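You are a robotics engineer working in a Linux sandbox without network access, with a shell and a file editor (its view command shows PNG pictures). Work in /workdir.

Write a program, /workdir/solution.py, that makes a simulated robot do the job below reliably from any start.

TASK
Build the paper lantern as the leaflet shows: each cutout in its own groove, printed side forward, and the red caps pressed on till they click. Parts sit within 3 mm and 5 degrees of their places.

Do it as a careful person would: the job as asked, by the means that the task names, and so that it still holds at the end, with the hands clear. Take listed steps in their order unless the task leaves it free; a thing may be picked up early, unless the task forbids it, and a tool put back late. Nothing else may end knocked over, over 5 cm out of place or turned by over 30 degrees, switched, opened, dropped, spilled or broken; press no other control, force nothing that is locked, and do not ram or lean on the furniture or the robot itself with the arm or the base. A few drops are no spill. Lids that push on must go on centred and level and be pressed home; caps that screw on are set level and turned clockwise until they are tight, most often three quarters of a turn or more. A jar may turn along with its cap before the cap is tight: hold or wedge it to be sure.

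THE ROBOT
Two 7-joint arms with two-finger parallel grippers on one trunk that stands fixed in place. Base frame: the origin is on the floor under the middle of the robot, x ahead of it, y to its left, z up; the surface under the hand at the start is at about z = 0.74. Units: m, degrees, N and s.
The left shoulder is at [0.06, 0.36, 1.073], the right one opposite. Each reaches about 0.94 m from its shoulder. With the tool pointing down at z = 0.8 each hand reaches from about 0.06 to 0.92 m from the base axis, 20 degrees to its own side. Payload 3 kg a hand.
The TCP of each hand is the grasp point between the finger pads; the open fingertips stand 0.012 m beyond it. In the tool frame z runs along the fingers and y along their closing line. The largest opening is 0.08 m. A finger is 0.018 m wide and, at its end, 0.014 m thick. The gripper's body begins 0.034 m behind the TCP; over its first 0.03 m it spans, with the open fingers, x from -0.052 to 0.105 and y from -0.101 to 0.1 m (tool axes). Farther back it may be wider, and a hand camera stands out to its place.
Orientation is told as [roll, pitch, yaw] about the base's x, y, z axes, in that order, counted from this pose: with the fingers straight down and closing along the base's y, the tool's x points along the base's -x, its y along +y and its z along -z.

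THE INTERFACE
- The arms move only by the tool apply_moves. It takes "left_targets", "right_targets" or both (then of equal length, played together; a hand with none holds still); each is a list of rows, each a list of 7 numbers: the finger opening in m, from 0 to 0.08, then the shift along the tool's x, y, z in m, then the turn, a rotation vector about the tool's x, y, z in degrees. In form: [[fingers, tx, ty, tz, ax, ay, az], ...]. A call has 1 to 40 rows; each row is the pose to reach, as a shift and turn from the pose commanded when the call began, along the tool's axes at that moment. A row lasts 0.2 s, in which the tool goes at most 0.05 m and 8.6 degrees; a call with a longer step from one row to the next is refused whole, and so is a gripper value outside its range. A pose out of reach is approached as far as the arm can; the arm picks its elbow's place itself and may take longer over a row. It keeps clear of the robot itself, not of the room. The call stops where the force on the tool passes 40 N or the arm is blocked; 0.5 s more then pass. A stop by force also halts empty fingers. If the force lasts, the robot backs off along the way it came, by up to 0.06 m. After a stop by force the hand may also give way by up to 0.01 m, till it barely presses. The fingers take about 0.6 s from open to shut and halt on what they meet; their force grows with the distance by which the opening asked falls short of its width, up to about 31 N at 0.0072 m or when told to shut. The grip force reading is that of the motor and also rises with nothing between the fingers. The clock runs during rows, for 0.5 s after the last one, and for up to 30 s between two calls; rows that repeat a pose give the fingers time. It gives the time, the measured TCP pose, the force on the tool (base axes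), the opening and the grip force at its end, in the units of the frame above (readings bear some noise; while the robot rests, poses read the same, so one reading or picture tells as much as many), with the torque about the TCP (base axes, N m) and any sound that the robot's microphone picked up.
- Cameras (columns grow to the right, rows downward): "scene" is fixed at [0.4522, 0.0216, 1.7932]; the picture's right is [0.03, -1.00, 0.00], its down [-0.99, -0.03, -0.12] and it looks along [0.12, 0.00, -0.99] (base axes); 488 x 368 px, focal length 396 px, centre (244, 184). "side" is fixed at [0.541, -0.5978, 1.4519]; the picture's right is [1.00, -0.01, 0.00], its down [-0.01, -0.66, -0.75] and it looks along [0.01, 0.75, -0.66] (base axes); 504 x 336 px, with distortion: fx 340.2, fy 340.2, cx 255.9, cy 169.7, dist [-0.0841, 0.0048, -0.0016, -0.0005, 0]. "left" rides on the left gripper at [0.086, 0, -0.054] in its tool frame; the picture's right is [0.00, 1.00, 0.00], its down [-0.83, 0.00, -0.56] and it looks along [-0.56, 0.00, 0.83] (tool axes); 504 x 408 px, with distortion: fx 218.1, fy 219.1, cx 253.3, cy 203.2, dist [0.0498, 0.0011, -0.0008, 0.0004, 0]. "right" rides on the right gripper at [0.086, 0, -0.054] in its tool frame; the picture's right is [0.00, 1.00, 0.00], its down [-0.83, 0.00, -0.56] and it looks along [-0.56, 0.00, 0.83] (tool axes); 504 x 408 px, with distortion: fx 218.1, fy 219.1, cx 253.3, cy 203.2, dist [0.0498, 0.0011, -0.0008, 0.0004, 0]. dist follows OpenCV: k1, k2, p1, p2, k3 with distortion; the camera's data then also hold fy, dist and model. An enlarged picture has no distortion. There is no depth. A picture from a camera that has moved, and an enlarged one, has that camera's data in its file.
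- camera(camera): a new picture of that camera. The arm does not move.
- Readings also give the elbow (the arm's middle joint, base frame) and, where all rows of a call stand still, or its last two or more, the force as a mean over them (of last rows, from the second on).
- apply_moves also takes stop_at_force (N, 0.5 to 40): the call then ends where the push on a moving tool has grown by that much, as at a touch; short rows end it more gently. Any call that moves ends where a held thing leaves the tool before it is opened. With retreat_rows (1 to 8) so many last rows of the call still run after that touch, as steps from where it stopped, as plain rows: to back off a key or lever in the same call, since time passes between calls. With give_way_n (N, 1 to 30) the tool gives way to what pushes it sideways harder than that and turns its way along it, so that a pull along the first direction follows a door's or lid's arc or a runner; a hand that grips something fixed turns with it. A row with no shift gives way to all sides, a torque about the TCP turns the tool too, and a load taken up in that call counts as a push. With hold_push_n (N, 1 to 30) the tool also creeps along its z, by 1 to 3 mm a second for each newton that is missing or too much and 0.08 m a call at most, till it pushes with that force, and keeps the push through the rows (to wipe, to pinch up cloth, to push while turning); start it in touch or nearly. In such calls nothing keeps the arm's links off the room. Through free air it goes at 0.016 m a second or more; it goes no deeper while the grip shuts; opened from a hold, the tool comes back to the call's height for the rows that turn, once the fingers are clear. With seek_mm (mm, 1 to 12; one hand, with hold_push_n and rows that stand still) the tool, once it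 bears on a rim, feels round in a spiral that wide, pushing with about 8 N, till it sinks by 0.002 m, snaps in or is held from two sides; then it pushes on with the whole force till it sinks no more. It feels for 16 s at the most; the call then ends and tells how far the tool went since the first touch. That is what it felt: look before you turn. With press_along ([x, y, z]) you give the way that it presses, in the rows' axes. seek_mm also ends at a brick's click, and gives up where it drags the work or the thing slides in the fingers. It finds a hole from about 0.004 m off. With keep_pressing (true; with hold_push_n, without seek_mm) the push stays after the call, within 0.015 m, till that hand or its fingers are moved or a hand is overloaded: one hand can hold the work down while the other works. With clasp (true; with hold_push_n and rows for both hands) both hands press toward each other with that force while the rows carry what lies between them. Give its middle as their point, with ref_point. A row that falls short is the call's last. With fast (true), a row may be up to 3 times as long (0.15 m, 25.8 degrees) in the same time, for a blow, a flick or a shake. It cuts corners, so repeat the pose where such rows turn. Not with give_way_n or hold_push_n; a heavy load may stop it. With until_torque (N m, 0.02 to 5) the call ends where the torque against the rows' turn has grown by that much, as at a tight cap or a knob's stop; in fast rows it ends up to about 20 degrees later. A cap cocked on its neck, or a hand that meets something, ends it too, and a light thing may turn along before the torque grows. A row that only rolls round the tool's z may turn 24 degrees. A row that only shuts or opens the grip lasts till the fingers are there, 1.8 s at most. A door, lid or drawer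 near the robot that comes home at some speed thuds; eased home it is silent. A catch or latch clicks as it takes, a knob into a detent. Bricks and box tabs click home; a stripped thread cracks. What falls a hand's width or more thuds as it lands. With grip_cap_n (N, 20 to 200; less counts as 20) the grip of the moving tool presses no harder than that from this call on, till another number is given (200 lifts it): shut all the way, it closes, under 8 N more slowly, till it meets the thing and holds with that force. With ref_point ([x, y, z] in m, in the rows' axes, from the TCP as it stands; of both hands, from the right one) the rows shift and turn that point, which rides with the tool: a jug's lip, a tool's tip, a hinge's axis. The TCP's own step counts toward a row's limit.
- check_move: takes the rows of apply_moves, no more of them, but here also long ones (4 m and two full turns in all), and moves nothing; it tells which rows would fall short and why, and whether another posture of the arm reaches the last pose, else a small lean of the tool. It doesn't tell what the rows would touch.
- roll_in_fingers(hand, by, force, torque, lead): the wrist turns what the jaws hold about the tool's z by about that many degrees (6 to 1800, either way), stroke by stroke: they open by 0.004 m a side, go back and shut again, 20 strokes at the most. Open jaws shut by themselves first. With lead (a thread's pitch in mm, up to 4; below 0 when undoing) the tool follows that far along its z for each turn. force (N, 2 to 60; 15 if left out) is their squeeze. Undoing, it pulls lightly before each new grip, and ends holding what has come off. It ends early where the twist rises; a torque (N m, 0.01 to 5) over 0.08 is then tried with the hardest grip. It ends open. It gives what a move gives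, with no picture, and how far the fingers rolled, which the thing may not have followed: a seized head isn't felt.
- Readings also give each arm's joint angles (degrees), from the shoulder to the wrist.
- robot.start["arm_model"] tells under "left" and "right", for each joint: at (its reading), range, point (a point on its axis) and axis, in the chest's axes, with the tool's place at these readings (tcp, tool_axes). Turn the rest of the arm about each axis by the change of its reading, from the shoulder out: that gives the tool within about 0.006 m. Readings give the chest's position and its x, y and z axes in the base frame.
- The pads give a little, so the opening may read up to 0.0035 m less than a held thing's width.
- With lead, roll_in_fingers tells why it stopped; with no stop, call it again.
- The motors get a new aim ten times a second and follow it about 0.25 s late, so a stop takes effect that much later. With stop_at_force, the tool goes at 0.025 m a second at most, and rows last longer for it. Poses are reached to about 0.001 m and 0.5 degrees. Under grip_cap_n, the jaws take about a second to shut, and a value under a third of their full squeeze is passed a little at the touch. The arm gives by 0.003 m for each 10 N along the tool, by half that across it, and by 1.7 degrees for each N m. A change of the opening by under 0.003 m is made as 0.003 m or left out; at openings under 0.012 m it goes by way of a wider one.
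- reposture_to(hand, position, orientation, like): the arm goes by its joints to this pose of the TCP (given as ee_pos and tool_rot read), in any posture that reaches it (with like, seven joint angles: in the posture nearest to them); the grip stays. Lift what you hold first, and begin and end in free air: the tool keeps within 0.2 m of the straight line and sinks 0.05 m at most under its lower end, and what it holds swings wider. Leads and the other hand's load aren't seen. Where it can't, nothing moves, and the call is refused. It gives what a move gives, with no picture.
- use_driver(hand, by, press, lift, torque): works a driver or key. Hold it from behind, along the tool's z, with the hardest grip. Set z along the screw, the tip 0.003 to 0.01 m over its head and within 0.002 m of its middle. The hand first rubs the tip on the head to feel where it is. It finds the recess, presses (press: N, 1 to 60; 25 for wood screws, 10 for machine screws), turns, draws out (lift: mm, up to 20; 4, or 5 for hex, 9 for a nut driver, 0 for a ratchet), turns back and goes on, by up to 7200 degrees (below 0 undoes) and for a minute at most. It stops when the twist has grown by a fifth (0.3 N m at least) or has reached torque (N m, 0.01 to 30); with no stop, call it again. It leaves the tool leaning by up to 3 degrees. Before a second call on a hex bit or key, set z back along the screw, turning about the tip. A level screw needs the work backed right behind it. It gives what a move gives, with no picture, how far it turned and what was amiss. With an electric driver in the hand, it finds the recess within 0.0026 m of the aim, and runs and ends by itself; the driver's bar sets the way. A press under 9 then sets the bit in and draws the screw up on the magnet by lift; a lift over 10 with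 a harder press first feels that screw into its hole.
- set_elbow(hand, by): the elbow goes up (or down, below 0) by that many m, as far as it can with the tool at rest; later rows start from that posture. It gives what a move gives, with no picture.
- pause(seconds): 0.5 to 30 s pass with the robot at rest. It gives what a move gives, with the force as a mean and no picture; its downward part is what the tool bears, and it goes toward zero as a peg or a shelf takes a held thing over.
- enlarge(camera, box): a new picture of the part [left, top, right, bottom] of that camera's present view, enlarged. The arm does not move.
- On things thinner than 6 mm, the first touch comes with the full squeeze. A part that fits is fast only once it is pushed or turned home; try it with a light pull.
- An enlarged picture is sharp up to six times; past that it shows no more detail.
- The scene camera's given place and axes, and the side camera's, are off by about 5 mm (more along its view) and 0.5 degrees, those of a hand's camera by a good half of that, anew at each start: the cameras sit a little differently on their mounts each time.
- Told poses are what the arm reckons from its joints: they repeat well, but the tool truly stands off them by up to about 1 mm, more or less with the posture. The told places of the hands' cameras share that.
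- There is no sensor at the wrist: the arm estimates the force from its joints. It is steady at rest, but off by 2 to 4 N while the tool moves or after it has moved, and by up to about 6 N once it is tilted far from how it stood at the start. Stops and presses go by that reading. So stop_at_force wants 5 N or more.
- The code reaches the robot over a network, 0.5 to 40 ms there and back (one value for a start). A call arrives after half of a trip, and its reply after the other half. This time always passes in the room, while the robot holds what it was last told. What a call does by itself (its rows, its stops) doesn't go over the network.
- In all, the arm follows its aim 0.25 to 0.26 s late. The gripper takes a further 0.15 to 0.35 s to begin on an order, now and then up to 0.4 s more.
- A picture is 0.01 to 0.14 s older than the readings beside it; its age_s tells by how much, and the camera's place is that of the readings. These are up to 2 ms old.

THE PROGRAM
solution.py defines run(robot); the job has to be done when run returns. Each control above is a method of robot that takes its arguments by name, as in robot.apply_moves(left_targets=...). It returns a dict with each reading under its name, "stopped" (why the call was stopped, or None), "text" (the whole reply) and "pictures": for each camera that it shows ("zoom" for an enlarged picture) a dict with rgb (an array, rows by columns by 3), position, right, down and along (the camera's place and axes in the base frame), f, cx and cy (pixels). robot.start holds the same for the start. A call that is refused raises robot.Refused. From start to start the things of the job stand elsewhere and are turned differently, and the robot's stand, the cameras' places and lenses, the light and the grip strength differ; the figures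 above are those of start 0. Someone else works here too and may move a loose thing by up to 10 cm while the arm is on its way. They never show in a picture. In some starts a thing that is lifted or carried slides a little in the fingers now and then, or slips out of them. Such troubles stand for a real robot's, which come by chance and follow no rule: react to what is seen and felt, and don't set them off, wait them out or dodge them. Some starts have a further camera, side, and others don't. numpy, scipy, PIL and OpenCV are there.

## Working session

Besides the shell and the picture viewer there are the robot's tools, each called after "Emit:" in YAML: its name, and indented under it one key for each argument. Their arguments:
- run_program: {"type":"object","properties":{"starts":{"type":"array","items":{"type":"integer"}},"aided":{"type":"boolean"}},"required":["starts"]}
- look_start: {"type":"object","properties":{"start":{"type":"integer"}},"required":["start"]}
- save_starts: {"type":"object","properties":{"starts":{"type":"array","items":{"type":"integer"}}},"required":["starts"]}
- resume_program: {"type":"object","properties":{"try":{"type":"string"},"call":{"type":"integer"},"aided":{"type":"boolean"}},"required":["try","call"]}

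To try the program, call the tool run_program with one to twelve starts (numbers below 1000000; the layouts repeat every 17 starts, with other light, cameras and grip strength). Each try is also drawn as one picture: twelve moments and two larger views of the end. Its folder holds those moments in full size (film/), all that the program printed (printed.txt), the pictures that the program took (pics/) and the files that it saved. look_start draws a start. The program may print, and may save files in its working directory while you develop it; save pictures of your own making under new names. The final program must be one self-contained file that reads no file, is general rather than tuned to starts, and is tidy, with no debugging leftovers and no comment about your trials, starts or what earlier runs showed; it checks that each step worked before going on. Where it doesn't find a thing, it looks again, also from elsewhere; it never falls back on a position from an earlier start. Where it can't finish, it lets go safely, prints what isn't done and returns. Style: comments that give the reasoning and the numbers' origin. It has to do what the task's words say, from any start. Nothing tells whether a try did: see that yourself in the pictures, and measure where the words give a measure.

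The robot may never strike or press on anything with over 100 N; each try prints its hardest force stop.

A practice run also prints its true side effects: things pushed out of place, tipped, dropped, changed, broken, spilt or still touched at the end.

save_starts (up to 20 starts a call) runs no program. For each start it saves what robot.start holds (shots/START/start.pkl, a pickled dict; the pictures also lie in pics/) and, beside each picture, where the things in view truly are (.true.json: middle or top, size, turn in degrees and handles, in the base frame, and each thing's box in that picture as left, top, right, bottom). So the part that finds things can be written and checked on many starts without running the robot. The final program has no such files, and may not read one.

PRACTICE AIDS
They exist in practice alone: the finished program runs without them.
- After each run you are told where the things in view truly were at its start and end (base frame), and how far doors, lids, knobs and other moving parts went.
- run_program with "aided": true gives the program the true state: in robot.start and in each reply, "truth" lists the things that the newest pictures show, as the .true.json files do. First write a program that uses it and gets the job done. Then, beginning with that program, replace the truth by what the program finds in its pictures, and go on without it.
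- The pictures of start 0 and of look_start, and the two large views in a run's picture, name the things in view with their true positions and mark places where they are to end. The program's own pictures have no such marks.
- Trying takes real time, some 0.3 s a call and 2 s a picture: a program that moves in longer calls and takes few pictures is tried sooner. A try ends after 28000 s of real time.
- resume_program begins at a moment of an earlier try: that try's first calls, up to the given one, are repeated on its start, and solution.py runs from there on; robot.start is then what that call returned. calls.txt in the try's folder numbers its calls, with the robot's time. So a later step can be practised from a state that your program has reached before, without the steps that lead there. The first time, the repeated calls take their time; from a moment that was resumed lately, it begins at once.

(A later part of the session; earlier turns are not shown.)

```bash
cd /workdir; cat src/50_bench* src/60_builder*
```

```text
# ----------------------------------------------------------------------------------------------
# What stands where, and moving the hands safely above it
# ----------------------------------------------------------------------------------------------

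ON_MAT = TABLE + MAT_HEIGHT * MM
SAFE_HEIGHT = ON_MAT + (WALL_TOP + 30 + 15) * MM    # 15 mm over the finished lantern's knob
FLAT = (4, 4, 1.5, 0.3, 0.3, 2)    # slack of a thing that stands level
POSTURE = (0.3, 0.3, 0.3, 0.05, 0.05, 0.05)    # slack of a told pose of the tool
TOUCH = 8.0    # N; the force reading drifts by up to 6


def eye_pose(eye, yaw, pitch=0.0):
    """The tool's pose that puts its camera at `eye`; at pitch 0 that looks 34 degrees ahead of straight down."""
    R = turn((0, 0, yaw)) @ turn((0, pitch, 0)) @ FINGERS_DOWN
    return pose(eye - R @ MOUNT[:3, 3], R)


class Bench:
    def __init__(self, robot):
        self.hands = self.left, self.right = [Hand(robot, side) for side in ("left", "right")]
        self.mat = self.frame = self.keep_out = None
        self.stands, self.parts = [], []

    def other(self, hand):
        return self.left if hand is self.right else self.right

    def bodies(self, *without):
        """All that is known to stand on the table."""
        known = [self.mat, self.keep_out, self.frame, *self.stands, *self.parts]
        return [b for b in known if b and not b.hand and b not in without]

    def room(self, *without):
        return Room(self.bodies(*without), TABLE)

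    def riders(self, body):
        """The parts that sit in the frame, or in a stand."""
        return [p for p in self.parts if not p.hand and (p.stand is body or body is self.frame and p.seat is not None)]

    def raised(self, hand, T):
        """The pose, lifted till the hand and its load pass over everything."""
        points = hand_skin(round(WIDE_OPEN / 2 / MM))
        if hand.held:
            points = np.vstack([points, apply(hand.held.T, hand.held.shape.bounds)])
        return shifted(T, UP * max(0.0, SAFE_HEIGHT - apply(T, points)[:, 2].min()))

    def rise(self, hand):
        top = self.raised(hand, hand.T)
        if gap(hand.T, top)[0] > 2 * MM and not hand.move(top, step=0.025) and hand.reply["stopped"]:
            raise Trouble(f"the {hand.side} hand was stopped on its way up")

    def travel(self, hand, goal, alone=True):
        """Up, and over to above the goal. The other hand first gets out of the way."""
        if alone:
            self.park(self.other(hand))
        self.rise(hand)
        if not hand.move(self.raised(hand, goal), rest=2) and hand.reply["stopped"]:
            raise Trouble(f"the {hand.side} hand was stopped on its way")

    def park(self, hand):
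        """High up in front of its own shoulder."""
        home = pose(hand.shoulder + (0.27, 0.03 * hand.sign, 0.03), FINGERS_DOWN)
        if gap(hand.T, home)[0] > 0.02:
            self.travel(hand, home, alone=False)

    def look_at(self, body, slant=20, yaws=range(-80, 81, 20), hands=None, distance=0.28, through=None):
        """A close picture of a body, `slant` degrees off straight down, from where it shows best."""
        corners = apply(body.T, body.shape.bounds)
        samples = apply(body.T, body.shape.skin[::max(1, len(body.shape.skin) // 40)]) + 2 * MM * UP
        options = []
        for hand, yaw in itertools.product(hands or [h for h in self.hands if not h.held], yaws):
            eye = corners.mean(0) + turn((0, 0, yaw)) @ turn((0, -slant, 0)) @ UP * distance
            T = hand.within_reach(self.raised(hand, eye_pose(eye, yaw)), 5 * MM)
            seen_from = (T @ MOUNT)[:3, 3]
            hidden = np.zeros(len(samples), bool)
            for other in self.bodies(through or body, self.mat, *self.riders(through or body)):
                into = inverse(other.T)
                hidden |= other.shape.hides(apply(into, seen_from), apply(into, samples), 2 * MM)
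            cost = hand.strain(T) + 30 * hidden.mean() + 100 * np.linalg.norm(seen_from - eye)
            options.append((cost + 3 * gap(hand.T, T)[0], hand, T))
        cost, hand, T = min(options, key=lambda option: option[0])
        if cost == np.inf:
            raise Trouble(f"no camera gets a view of the {body.name}")
        self.travel(hand, T)
        return hand.look(corners, margin=14)

    def put(self, body, T):
        """Note a new pose of a body. What sits in it goes along."""
        for part in self.riders(body):
            part.T = T @ inverse(body.T) @ part.T
        body.T = T

    def refit(self, views, body, reach=0.0, slack=None):
        """Correct a standing body's pose from pictures, searching `reach` mm around; True if it is there."""
        others, twin = self.bodies(body), Body(body.shape, body.T, name=body.name)
        if getattr(body, "stand", None):
            # Seen edge-on, a card is a few thin lines. Its slot holds the foot, so only its lean is open.
            twin.T, slack, reaches = body.stand.T @ body.slot, (2, 0.4, 1, 1.5, 0.3, 0.4), (1, 0.6, 0.4)
            snap(views[-1:], twin, grid_moves(spread(4, 1), about_x=spread(4, 0.25)), 0.3, others)
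        else:
            turns = np.abs(body.shape.bounds[:, :2]).max() > 0.05    # the small parts are round
            coarse, fine = spread(reach, 1.5), spread(1.5, 0.5)
            snap(views[-1:], twin, grid_moves(coarse, coarse, about_z=spread(reach / 4 * turns, 1)), 0.9, others)
            snap(views[-1:], twin, grid_moves(fine, fine, about_z=spread(0.8 * turns, 0.4)), 0.3, others)
            reaches = (1, 0.6, 0.4) if body.shape is CARD else (2.5, 1.5, 0.8, 0.4)
        # The last picture counts as it is told; those from other postures may be off by a little.
        apart = [v.carrier.loosen(POSTURE) for v in views if gap(v.carrier.T, views[-1].carrier.T)[0] > 5 * MM]
        if twin.loosen(slack or body.slack).slack is FLAT:
            twin.prior = upright(*twin.T[:3, 3], heading(twin.T))
        fit(views, [twin], others, reaches, apart)
        found = twin.support > 0.65 and twin.seen >= 12
        if found:
            self.put(body, twin.T)
        return found

# ----------------------------------------------------------------------------------------------
# Building
# ----------------------------------------------------------------------------------------------

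Plan = collections.namedtuple("Plan", "cost part hand grasp seat")    # grasp: in the part's axes
CROWDING = {0: np.inf, 2: 8.0, 4: 4.0, 8: 1.0, 14: 0.0}    # cost of each margin (mm)


def in_frame(x, y, z, yaws):
    return [upright(x * MM, y * MM, z * MM, yaw) for yaw in yaws]


def between_pads(kind, held):
    """The pads turn a part square to them and bring it to the middle."""
    axis = held[:3, 1] if kind is CARDS else held[:3, 2]
    squared = (0, np.sign(axis[1]), 0) if kind is CARDS else axis * (1, 0, 1)
    held = pose(rotation=swing(axis, unit(squared))) @ held
    return shifted(held, (0, -held[1, 3], 0))


class Builder:
    def __init__(self, robot):
        self.bench = Bench(robot)
        self.finder = Finder(self.bench)

    # -- Choosing the hand and the grip

    def letting_go(self, kind, held):
        """How far above its seat a part is let go. The fingers don't fit between the cards, so a
        card slides the last bit of its groove, from where the fingertips are 1.5 mm above them."""
        if kind is not CARDS:
            return 0.0
        tips = apply(inverse(held), np.array([[-9, 0, FINGERTIP], [9, 0, FINGERTIP]]) * MM)
        return (CARD_HEIGHT + 1.5) * MM - tips[:, 2].min()

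    def cheapest(self, hand, options, room, opening, limit=np.inf):
        """Of (cost, tool's pose, choice), the best (cost, choice) with strain and crowding added."""
        best = (limit, None)
        for cost, T, choice in sorted(((c + hand.strain(T), T, x) for c, T, x in options), key=lambda o: o[0]):
            if cost >= best[0]:
                break
            cost += CROWDING[room.clearance(hand, T, opening)]
            if cost < best[0]:
                best = (cost, choice)
        return best if best[1] is not None else (np.inf, None)

    def best_seat(self, hand, kind, held, seats, room, limit=np.inf):
        options = []
        for seat in seats:
            T = self.bench.frame.T @ seat @ inverse(held)
            cost = hand.strain(shifted(T, UP * (kind.entry + 14) * MM))
            options.append((cost, shifted(T, UP * self.letting_go(kind, held)), seat))
        return self.cheapest(hand, options, room, (kind.width + 9) * MM, limit)

    def plan(self, parts, seats):
        """The easiest way to bring one of these parts to one of these seats."""
        best = Plan(np.inf, None, None, None, None)
        for part in parts:
            kind, room = part.kind, self.bench.room(part)
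            for (grip, cost), hand in itertools.product(sorted(kind.grips, key=lambda g: g[1]), self.bench.hands):
                cost += 1.0 * gap(hand.T, part.T)[0]
                if cost >= best.cost:
                    continue
                options = [(c, part.T @ turned @ grip, turned @ grip) for turned, c in kind.turns]
                taking, grasp = self.cheapest(hand, options, room, (kind.width + kind.room) * MM, best.cost - cost)
                if grasp is not None:
                    setting, seat = self.best_seat(hand, kind, inverse(grip), seats, room, best.cost - cost - taking)
                    if seat is not None:
                        best = Plan(cost + taking + setting, part, hand, grasp, seat)
        if best.part is None:
            raise Trouble(f"neither hand can bring the {parts[0].name} to its place")
        return best

    # -- Taking a part

    def take(self, plan):
        bench, part, hand, kind = self.bench, plan.part, plan.hand, plan.part.kind
        corners = apply(part.T, part.shape.bounds)
        bench.rise(hand)
        hand.opening = (kind.width + kind.room) * MM
        bench.travel(hand, shifted(part.T @ plan.grasp, UP * 0.09))
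        views = [hand.look(corners)]
        for body in filter(None, (part.stand, part)):
            if not bench.refit(views, body, 6):
                raise Trouble(f"the {body.name} isn't where it was", body)
        # 40 mm up, the fingertips are still above the part.
        if not hand.move(shifted(part.T @ plan.grasp, UP * 0.04), rest=2, stop_at_force=TOUCH):
            raise Trouble(f"something is in the way above the {part.name}")
        views.append(hand.look(corners))
        if not bench.refit(views, part):
            raise Trouble(f"the {part.name} isn't where it was", part.stand or part)
        grasp = part.T @ plan.grasp
        if not (hand.move(shifted(grasp, UP * 0.025)) and hand.move(grasp, rest=2, stop_at_force=TOUCH)):
            raise Trouble(f"something is in the way at the {part.name}")
        hand.set_opening(0.0)
        # The pads give by up to 3.5 mm. On nothing they read 0.2 to 0.9 mm.
        if not kind.width - 4 < hand.width / MM < kind.width + 1.5:
            hand.set_opening((kind.width + kind.room) * MM)
            raise Trouble(f"the fingers missed the {part.name}")
        part.loosen(kind.slack, between_pads(kind, inverse(hand.reading()) @ part.T))
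        part.hand, part.stand, part.shown, hand.held = hand, None, False, part
        bench.rise(hand)

    # -- Watching the part in the fingers. It can only slide between the pads: along x, along z and about y

    def measure_load(self, hand, view):
        """Check the held part against its pose at the grasp (`prior`), and search for it if it has slid."""
        part = hand.held
        view.blockers.remove(part)
        # The depth of a small thing shows poorly in one picture, so the grasp's pose counts for much.
        twin = Body(joined([(part.shape, part.prior)]), np.eye(4), (0.7, 0.4, 0.4, 0.5, 1, 0.5), hand, part.name)
        fit([view], [twin], reaches=(1.2, 0.8, 0.4))
        if twin.support < 0.8:
            for reach, step, blur in ((12, 1.5, 0.9), (1.5, 0.5, 0.3)):
                moves = grid_moves(spread(reach / 2, step), z=spread(reach, step), about_y=spread(2 * reach, 2 * step))
                snap([view], twin, moves, blur)
            fit([view], [twin.loosen((2, 0.4, 2, 0.5, 4, 0.5))], reaches=(1.5, 1, 0.6, 0.4))
            if twin.support < 0.6:
                raise Trouble(f"the {part.name} can't be made out in the fingers")
            part.loosen(part.slack, twin.T @ part.prior)
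        else:
            part.T = twin.T @ part.prior

    def card_in_place(self, hand, view):
        """The hand's camera sees its card edge-on: all that tells is where the near end's two corners are."""
        card = hand.held
        view.blockers.remove(card)
        x = np.sign((inverse(card.T) @ MOUNT)[0, 3]) * CARD_HALF
        lines = [((x, y - 0.2, z), (x, y + 0.2, z)) for y in (-0.4, 0, 0.4) for z in (0, CARD_HEIGHT)]
        corners = Body(Shape(lines=lines), card.prior, (0.6, 0.01, 0.6, 0.01, 0.2, 0.01), hand, "corners")
        fit([view], [corners], reaches=(1.5, 0.8))
        card.T = corners.T
        return corners.support > 0.8

    def show_card(self, hand):
        """Hold the card before the other hand's camera, which sees its face and so how it has slid."""
        bench, card = self.bench, hand.held
        other = bench.other(hand)
        bench.travel(hand, pose((0.42, 0.06 * hand.sign, 1.08), FINGERS_DOWN))
        bench.travel(other, eye_pose(np.array([0.42, 0.30 * other.sign, 1.17]), -90 * other.sign, -20), alone=False)
        twin = Body(joined([(CARD, card.T)]), hand.reading(), name=card.name)
        view = other.look(apply(twin.T, twin.shape.bounds), margin=25)
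        holder = [Body(gripper_shape(1), twin.T), Body(HAND_REST, twin.T)]
        for reach, step, blur in ((16, 2, 1.5), (2, 0.5, 0.5)):
            snap([view], twin, grid_moves(spread(reach / 2, step), z=spread(reach, step),
                                          about_y=spread(1.25 * reach, step)), blur, holder)
        fit([view], [twin.loosen((3, 0.7, 3, 0.2, 2, 0.2))], holder, (2, 1, 0.6))
        if twin.support < 0.6:
            raise Trouble(f"the {card.name} can't be made out in the fingers")
        card.loosen(card.slack, between_pads(CARDS, inverse(hand.reading()) @ twin.T @ card.T))

    # -- Setting it in

    def sight(self, hand, seat, reach=0.0):
        """Measure the frame and the held part in the same pictures, so that the camera's errors cancel."""
        bench, part, frame = self.bench, hand.held, self.bench.frame
        load = apply(hand.T @ part.T, part.shape.bounds)
        views = [hand.look(np.vstack([load, apply(frame.T, FRAME.bounds)]))]
        if part.kind is CARDS:
            end = np.sign((inverse(part.T) @ MOUNT)[0, 3])
            near = np.array([[end * CARD_HALF, 0, 0], [end * CARD_HALF, 0, CARD_HEIGHT]]) * MM
            views.append(hand.look(apply(hand.T @ part.T, near), 25))
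        else:
            views.append(hand.look(np.vstack([load, apply(frame.T @ seat, part.shape.bounds)]), 25))
        if not bench.refit(views, frame, reach, FLAT):
            raise Trouble("the frame isn't where it was", frame)
        if part.kind is not CARDS:
            self.measure_load(hand, views[-1])
        elif not self.card_in_place(hand, views[-1]) and not part.shown:
            before = part.prior
            self.show_card(hand)
            # If it hasn't slid, its corners just don't show against what lies behind them.
            distance, angle = gap(before, part.prior)
            part.shown = distance < 2 * MM and angle < 0.7
            return False
        return True

    def aim(self, hand, seats):
        """Bring the held part to 6 mm over the place where it enters the frame, and say which seat that is."""
        bench, part = self.bench, hand.held
        seat, far = None, True
        for _ in range(10):
            if far:
                seat = self.best_seat(hand, part.kind, part.T, seats, bench.room())[1]
                if seat is None:
                    raise Trouble(f"the {hand.side} hand can't bring the {part.name} to its place")
                bench.travel(hand, self.above(part, seat, part.kind.entry + 6))
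            elif not hand.move(self.above(part, seat, part.kind.entry + 6), rest=2, stop_at_force=TOUCH):
                raise Trouble(f"something is in the way above the {part.name}'s place")
            far = not self.sight(hand, seat, 6 * far)
            distance, angle = gap(hand.T @ part.T, self.above(part, seat, part.kind.entry + 6) @ part.T)
            if not far and distance < 1.2 * MM and angle < 2:
                return seat
        raise Trouble(f"the {part.name} can't be lined up")

    def above(self, part, seat, height, x=0.0, y=0.0):
        """The tool's pose that holds the part so many mm over its seat, and aside in the frame's axes."""
        return self.bench.frame.T @ pose(np.array([x, y, height]) * MM) @ seat @ inverse(part.T)

    def set_in(self, hand, seats):
        bench, part, kind = self.bench, hand.held, hand.held.kind
        seat = self.aim(hand, seats)
        end = self.letting_go(kind, part.T) / MM
        # A card has 0.9 mm to spare at each end, about what the arm may miss by. If it catches, try beside it.
        for x, y in [(0, 0)] + ([(d, 0) for d in (0.9, -0.9, 1.8, -1.8)] if kind is CARDS else
                                [(1.2, 0), (-1.2, 0), (0, 1.2), (0, -1.2)]):
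            hand.move(self.above(part, seat, kind.entry + 5, x, y), rest=1)
            force = 25 if kind is CAPS else TOUCH
            hand.move(self.above(part, seat, end - 3 * (kind is not CARDS), x, y), step=0.005, stop_at_force=force)
            short = (inverse(bench.frame.T @ seat) @ hand.reading() @ part.T)[2, 3] / MM - end
            if short < 2.5 or kind is CAPS:
                break
            hand.move(self.above(part, seat, kind.entry + 5, x, y), step=0.01)
        else:
            raise Trouble(f"the {part.name} caught {short:.0f} mm short of its seat")
        if kind is CAPS:
            hand.move(hand.T, rest=8, hold_push_n=25)
        hand.forget_load()
        hand.set_opening(max(kind.width + 9, 14) * MM)
        part.seat, part.T = seat, bench.frame.T @ seat
        hand.move(shifted(hand.T, UP * 0.04), rest=2)
        view = hand.look(apply(part.T, part.shape.bounds), 25)
        bench.refit([view], bench.frame, 0, FLAT)
        bench.refit([view], part, 0, kind.slack)

    def install(self, name, seats):
        bench = self.bench
        taken = [p.seat for p in bench.parts if p.name == name and p.seat is not None]
        seats = [s for s in seats if all(gap(s, other)[0] > 0.01 for other in taken)]
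        for _ in range(4):
            try:
                hand = next((h for h in bench.hands if h.held), None)
                if not hand:
                    plan = self.plan([p for p in bench.parts if p.name == name and p.seat is None], seats)
                    hand = plan.hand
                    self.take(plan)
                return self.set_in(hand, seats)
            except Trouble as trouble:
                print(f"Trying again, since {trouble}.")
                if trouble.lost:
                    self.finder.find_again(trouble.lost)
        raise Trouble(f"the {name} isn't in its place")

    def build(self):
        self.finder.survey()
        around = range(0, 360, 10)
        for _ in range(2):
            self.install("tealight", [T for s in (-1, 1) for T in in_frame(s * RING_X, RING_Y, FLOOR, around)])
        for i, name in enumerate(CARD_ORDER):
            self.install(name, in_frame(0, (3 - i) * GROOVE_PITCH, FLOOR, (0, 180) if name == "diffuser" else (0,)))
        self.install("roof", in_frame(0, 0, WALL_TOP, (0, 180)))
        for _ in range(2):
            self.install("cap", [T for s in (-1, 1) for T in in_frame(s * PIN_X, 0, WALL_TOP + ROOF_PLATE, around)])
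        for hand in self.bench.hands:
            self.bench.park(hand)


def run(robot):
    try:
        Builder(robot).build()
    except Trouble as trouble:
        print("Not done:", trouble)
```

```bash
cd /workdir; cat src/30_vision* src/35_search*
```

```text
# ----------------------------------------------------------------------------------------------
# Pictures, and fitting shapes to their edges
# ----------------------------------------------------------------------------------------------

# Where a hand's camera is told to sit (tool axes); its x is the picture's right, its z the view.
MOUNT = pose((0.086, 0.0, -0.05405), turn((0, -34.22, 0)) @ turn((0, 0, 90)))


class Body:
    """A shape with a pose: in the base frame, or in the tool frame of the hand that holds it.

    `slack` says how far a fit may move it from `prior`: three shifts (mm) and three turns
    (degrees) along its own axes."""

    def __init__(self, shape, T, slack=None, hand=None, name=""):
        self.shape, self.T, self.hand, self.name = shape, T, hand, name
        self.prior, self.slack = T, slack
        self.support = self.seen = 0.0

    def loosen(self, slack, T=None):
        self.T = self.prior = self.T if T is None else T
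        self.slack = slack
        return self

    def nudge(self, step):
        self.T = self.T @ pose(step[:3], turn(np.degrees(step[3:])))


class View:
    """An undistorted picture with its camera. For a hand's camera, `mount` is a Body in the tool frame."""

    def __init__(self, picture, mount=None, blockers=()):
        self.rgb = np.asarray(picture["rgb"])[..., :3]
        self.smooth = cv2.GaussianBlur(self.rgb.astype(np.float32), (0, 0), 0.7)
        self.f, self.centre = float(picture["f"]), np.array([picture["cx"], picture["cy"]], float)
        self.size = np.array(self.rgb.shape[1::-1])
        axes = np.column_stack([picture[k] for k in ("right", "down", "along")])
        told = pose(picture["position"], Rotation.from_matrix(axes).as_matrix())
        self.mount, self.blockers, self.tensors = mount, list(blockers), {}
        # The told pose of the tool is a Body too, so that a fit can allow for its small errors.
        self.carrier = Body(None, told @ inverse(MOUNT) if mount else told)

    @property
    def camera(self):
        return self.carrier.T @ self.mount.T if self.mount else self.carrier.T

    def place(self, body):
        """A body's pose in the base frame when the picture was taken."""
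        return self.carrier.T @ body.T if body.hand else body.T

    def project(self, points):
        """Pixels and depths of points in the base frame."""
        local = apply(inverse(self.camera), points)
        depth = np.maximum(local[..., 2], 1e-3)
        return local[..., :2] / depth[..., None] * self.f + self.centre, depth

    def on_level(self, pixels, z):
        """Where the lines of sight through these pixels meet the level z."""
        flat = (np.asarray(pixels, float) - self.centre) / self.f
        rays = np.concatenate([flat, np.ones_like(flat[..., :1])], -1) @ self.camera[:3, :3].T
        eye = self.camera[:3, 3]
        return eye + rays * ((z - eye[2]) / np.minimum(rays[..., 2], -1e-3))[..., None]

    def edge_tensor(self, blur_px):
        """Direction and (saturated) strength of the colour edges, spread over so many pixels."""
        if blur_px not in self.tensors:
            gx, gy = (cv2.Sobel(self.smooth, cv2.CV_32F, *d) / 8 for d in ((1, 0), (0, 1)))
            tensor = np.dstack([(gx * gx).sum(2), (gx * gy).sum(2), (gy * gy).sum(2)])
            tensor /= tensor[..., :1] + tensor[..., 2:] + 10.0 ** 2
            self.tensors[blur_px] = cv2.GaussianBlur(tensor, (0, 0), blur_px)
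        return self.tensors[blur_px]

    def inside(self, pixels, margin=3):
        return np.all((pixels > margin) & (pixels < self.size - 1 - margin), -1)

    def visible(self, points, others=(), grow=1.0 * MM, own=None):
        """Which points (of the body `own`) lie in the picture, behind neither the hand nor other bodies."""
        shown = self.inside(self.project(points)[0])
        for body in dict.fromkeys(b for b in [*self.blockers, *others] if b is not own):
            into = inverse(self.place(body))
            shown[shown] = ~body.shape.hides(apply(into, self.camera[:3, 3]), apply(into, points[shown]), grow)
        return shown


def sample(image, pixels):
    """Bilinear look-up at an array of (column, row)."""
    flat = pixels.reshape(-1, 2).astype(np.float32)
    count = len(flat)
    flat = np.resize(flat, (count // 1024 + 1, 1024, 2))
    values = cv2.remap(image, flat, None, cv2.INTER_LINEAR, borderMode=cv2.BORDER_REPLICATE)
    return values.reshape((-1,) + image.shape[2:])[:count].reshape(pixels.shape[:-1] + image.shape[2:])


class Outline:
    """The points on a body's edges that a view should show, and where it does show edges near them."""

    def __init__(self, view, body, others, spacing_px=7.0, grow=1.0 * MM):
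        self.view, self.body = view, body
        T, shape = view.place(body), body.shape
        points, edge = shape.outline(apply(inverse(T), view.camera[:3, 3]), spacing_px / view.f)
        shown = view.visible(apply(T, points), others, grow, body)
        self.points, self.edge = points[shown], edge[shown]
        self.tangents = unit(shape.b[self.edge] - shape.a[self.edge])

    def in_picture(self):
        T = self.view.place(self.body)
        pixels, depth = self.view.project(apply(T, self.points))
        ahead = self.view.project(apply(T, self.points + 1e-4 * self.tangents))[0]
        along = unit(ahead - pixels)
        return pixels, depth, along, along[:, ::-1] * (1, -1)

    def measure(self, reach):
        """Look across each point, up to `reach` (m; 2.5 px at least), for a step in colour."""
        pixels, depth, along, self.normals = self.in_picture()
        span = np.clip(reach * self.view.f / depth, 2.5, 40)
        steps = np.arange(-np.ceil(span.max()) - 2, np.ceil(span.max()) + 2.1, 0.5)
        grid = pixels[:, None] + steps[:, None] * self.normals[:, None]
        profile = sum(sample(self.view.smooth, grid + k * along[:, None]) for k in (-2, -1, 0, 1, 2)) / 5
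        slope = np.linalg.norm(profile[:, 2:] - profile[:, :-2], axis=2)    # levels per pixel
        left, mid, right, steps = slope[:, :-2], slope[:, 1:-1], slope[:, 2:], steps[2:-2]
        peak = (mid >= left) & (mid > right) & (np.abs(steps) <= span[:, None])
        merit = peak * np.sqrt(np.minimum(mid, 40)) * np.exp(-0.7 * (steps / span[:, None]) ** 2)
        i, j = np.arange(len(pixels)), merit.argmax(1)
        bend = np.minimum(left[i, j] - 2 * mid[i, j] + right[i, j], -1e-6)
        offset = steps[j] + 0.25 * np.clip((left[i, j] - right[i, j]) / bend, -1, 1)
        self.found = pixels + offset[:, None] * self.normals
        # Grain alone gives slopes of up to about 2 levels a pixel; from 8 on an edge is beyond doubt.
        self.quality = np.clip((mid[i, j] - 2) / 6, 0, 1) * peak[i, j]
        # Points on one edge share their errors, so a long edge counts as no more than four.
        self.share = np.minimum(1, 4 / np.bincount(self.edge)[self.edge])

    def residuals(self):
        """Distances (m) from the edges found, their noise, the points, and d(distance)/d(point)."""
        view = self.view
        points = apply(view.place(self.body), self.points)
        pixels, depth = view.project(points)
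        slant = np.sum(self.normals * (pixels - view.centre), 1) / view.f
        gradient = np.c_[self.normals, -slant] @ view.camera[:3, :3].T
        scale = depth / view.f
        noise = np.hypot(0.4 * scale, 0.12 * MM)    # 0.4 px in the picture, 0.12 mm in the shapes
        return np.sum(self.normals * (pixels - self.found), 1) * scale, noise, points, gradient


def solve(outlines, free, reach):
    """One robust Gauss-Newton step on the poses of the free bodies."""
    column = {id(b): slice(6 * i, 6 * i + 6) for i, b in enumerate(free)}
    H, g = np.zeros((6 * len(free),) * 2), np.zeros(6 * len(free))
    for body in free:
        slack = np.r_[np.array(body.slack[:3]) * MM, np.radians(body.slack[3:])]
        off = inverse(body.prior) @ body.T
        H[column[id(body)], column[id(body)]] += np.diag(slack ** -2)
        g[column[id(body)]] += np.r_[off[:3, 3], np.radians(rotvec(off))] / slack ** 2
    for o in outlines:
        r, noise, points, gradient = o.residuals()
        movers = [(o.body, o.view.place(o.body), 1), (o.view.mount, o.view.camera, -1)]
        if not o.body.hand:
            movers.append((o.view.carrier, o.view.carrier.T, -1))
        J = np.zeros((len(r), len(g)))
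        for body, T, sign in movers:
            if id(body) in column:
                J[:, column[id(body)]] = sign * np.c_[gradient @ T[:3, :3],
                                                      np.cross(points - T[:3, 3], gradient) @ T[:3, :3]]
        weight = o.quality * o.share / noise ** 2 / (1 + (r / np.maximum(2 * noise, reach / 2)) ** 2) ** 2
        H += J.T @ (J * weight[:, None])
        g += J.T @ (weight * r)
    step = -np.linalg.solve(H, g)
    for body in free:
        body.nudge(step[column[id(body)]])


def fit(views, bodies, others=(), reaches=(4, 2, 1, 0.5), also_free=()):
    """Move the bodies onto the edges in the views, looking ever less far (mm).

    Each body's `support` is then the part of its visible outline that lies on an edge."""
    free = [b for b in [*bodies, *also_free] if b.slack is not None]
    outlines = []
    for reach in np.array(reaches) * MM:
        outlines = [Outline(v, b, [*bodies, *others], grow=min(reach, 1.5 * MM)) for v in views for b in bodies]
        outlines = [o for o in outlines if len(o.points)]
        for o in outlines:
            o.measure(reach)
        for _ in range(3):
            solve(outlines, free, reach)
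    for body in bodies:
        hits = [np.zeros(0)]
        for o in outlines:
            if o.body is body:
                r, noise = o.residuals()[:2]
                hits.append((np.abs(r) < 2.5 * noise) & (o.quality > 0.15))
        hits = np.concatenate(hits)
        body.seen, body.support = len(hits), hits.sum() / max(len(hits), 1)
    return outlines


def edge_scores(view, body, moves, blur, others=()):
    """How well the body's outline lies on edges after each of many small moves (4 x 4, its own axes)."""
    outline = Outline(view, body, others, spacing_px=10.0)
    if len(outline.points) < 8:
        return np.zeros(len(moves))
    _, depth, _, normals = outline.in_picture()
    nx, ny = normals.T
    blur_px = max(1.0, round(2 * blur * MM * view.f / np.median(depth)) / 2)
    placed = view.place(body) @ moves
    pixels = view.project(outline.points @ placed[:, :3, :3].transpose(0, 2, 1) + placed[:, None, :3, 3])[0]
    xx, xy, yy = np.moveaxis(sample(view.edge_tensor(blur_px), pixels), -1, 0)
    across = xx * nx * nx + 2 * xy * nx * ny + yy * ny * ny
    # An edge along the outline counts for it, one across it (clutter) against it.
    # Long edges count with the root of their length, so that short ones are heard too.
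    weight = np.bincount(outline.edge)[outline.edge] ** -0.5
    return ((1.5 * across - 0.5 * (xx + yy)) * view.inside(pixels)) @ weight / weight.sum()


def grid_moves(x=(0,), y=(0,), z=(0,), about_x=(0,), about_y=(0,), about_z=(0,), pivot=(0, 0, 0)):
    """All combinations of these shifts (mm) and turns (degrees, about the pivot), as poses."""
    grid = np.array(list(itertools.product(x, y, z, about_x, about_y, about_z)), float)
    moves = np.tile(np.eye(4), (len(grid), 1, 1))
    moves[:, :3, :3] = Rotation.from_rotvec(grid[:, 3:], degrees=True).as_matrix()
    moves[:, :3, 3] = grid[:, :3] * MM + pivot - moves[:, :3, :3] @ np.asarray(pivot, float)
    return moves


def spread(limit, step):
    return np.arange(-round(limit / step), round(limit / step) + 1) * step


def snap(views, body, moves, blur, others=()):
    """Make the one of these moves after which the body fits the views best, give or take `blur` mm."""
    scores = sum(edge_scores(v, body, moves, blur, others) for v in views)
    body.T = body.T @ moves[scores.argmax()]
    return scores.max() / len(views)

class PlanView:
    """Pictures redrawn as from straight above, for finding a shape wherever and however it is turned."""

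    CELL, CORNER, CELLS = 2 * MM, np.array([0.25, -0.6]), (400, 640)    # what the two arms reach

    def __init__(self, views):
        self.views, self.spectra = views, {}
        self.places = self.CORNER + np.stack(np.indices(self.CELLS), -1) * self.CELL

    def redrawn(self, view, z):
        """The picture as if all of it lay at the level z, and which cells it covers."""
        points = np.dstack([self.places, np.full(self.CELLS, z)])
        pixels = view.project(points)[0]
        coarse = view.visible(points[2::4, 2::4].reshape(-1, 3), grow=3 * MM).reshape(np.array(self.CELLS) // 4)
        return sample(view.smooth, pixels), np.kron(ndimage.binary_erosion(coarse), np.ones((4, 4), bool))

    def spectrum(self, z):
        """Edges at the level z, as complex numbers of twice their direction: so both sides of a
        line agree, and edges that cross (the mat's grid, clutter) cancel."""
        key = round(z / MM)
        if key not in self.spectra:
            field, count = 0, 0.5
            for view in self.views:
                image, covered = self.redrawn(view, z)
                g = (cv2.Sobel(image, cv2.CV_32F, 0, 1) + 1j * cv2.Sobel(image, cv2.CV_32F, 1, 0)) / 8
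                field = field + covered * (g * g).sum(2) / ((np.abs(g) ** 2).sum(2) + 10.0 ** 2)
                count = count + covered
            self.spectra[key] = fft.fft2(ndimage.gaussian_filter(field / count, 1.3).astype(np.complex64))
        return self.spectra[key]

    def search(self, shape, z, yaws, count):
        """The upright poses at which the shape's level rims lie best on edges, best first."""
        rim = shape.sharp & (np.abs(shape.a[:, 2] - shape.b[:, 2]) < 1e-6) & (
            np.maximum(shape.n1[:, 2], shape.n2[:, 2]) > 0.9)
        a, b = shape.a[rim], shape.b[rim]
        counts = np.ceil(np.linalg.norm(b - a, axis=1) / self.CELL).astype(int)
        along = np.concatenate([(np.arange(c) + 0.5) / c for c in counts])
        steps = np.repeat(b - a, counts, axis=0)
        points = np.repeat(a, counts, axis=0) + along[:, None] * steps
        normals = -np.exp(2j * np.arctan2(steps[:, 1], steps[:, 0]))
        weights = np.linalg.norm(steps, axis=1) / np.repeat(counts, counts)
        levels = np.round(points[:, 2], 4)
        best, best_yaw = np.full(self.CELLS, -1.0), np.zeros(self.CELLS)
        for yaw in yaws:
            cells = np.round(apply(upright(0, 0, 0, yaw), points)[:, :2] / self.CELL).astype(int)
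            product = 0
            for level in np.unique(levels):
                here, template = levels == level, np.zeros(self.CELLS, np.complex64)
                np.add.at(template, tuple(cells[here].T), (weights * normals)[here] * np.exp(2j * np.radians(yaw)))
                product = product + self.spectrum(z + level) * np.conj(fft.fft2(template))
            score = fft.ifft2(product).real / weights.sum()
            best_yaw[score > best], best = yaw, np.maximum(best, score)
        peaks = np.argwhere(best == ndimage.maximum_filter(best, 9))
        peaks = sorted(map(tuple, peaks), key=lambda cell: -best[cell])[:count]
        return [upright(*self.places[cell], z, best_yaw[cell]) for cell in peaks]
```

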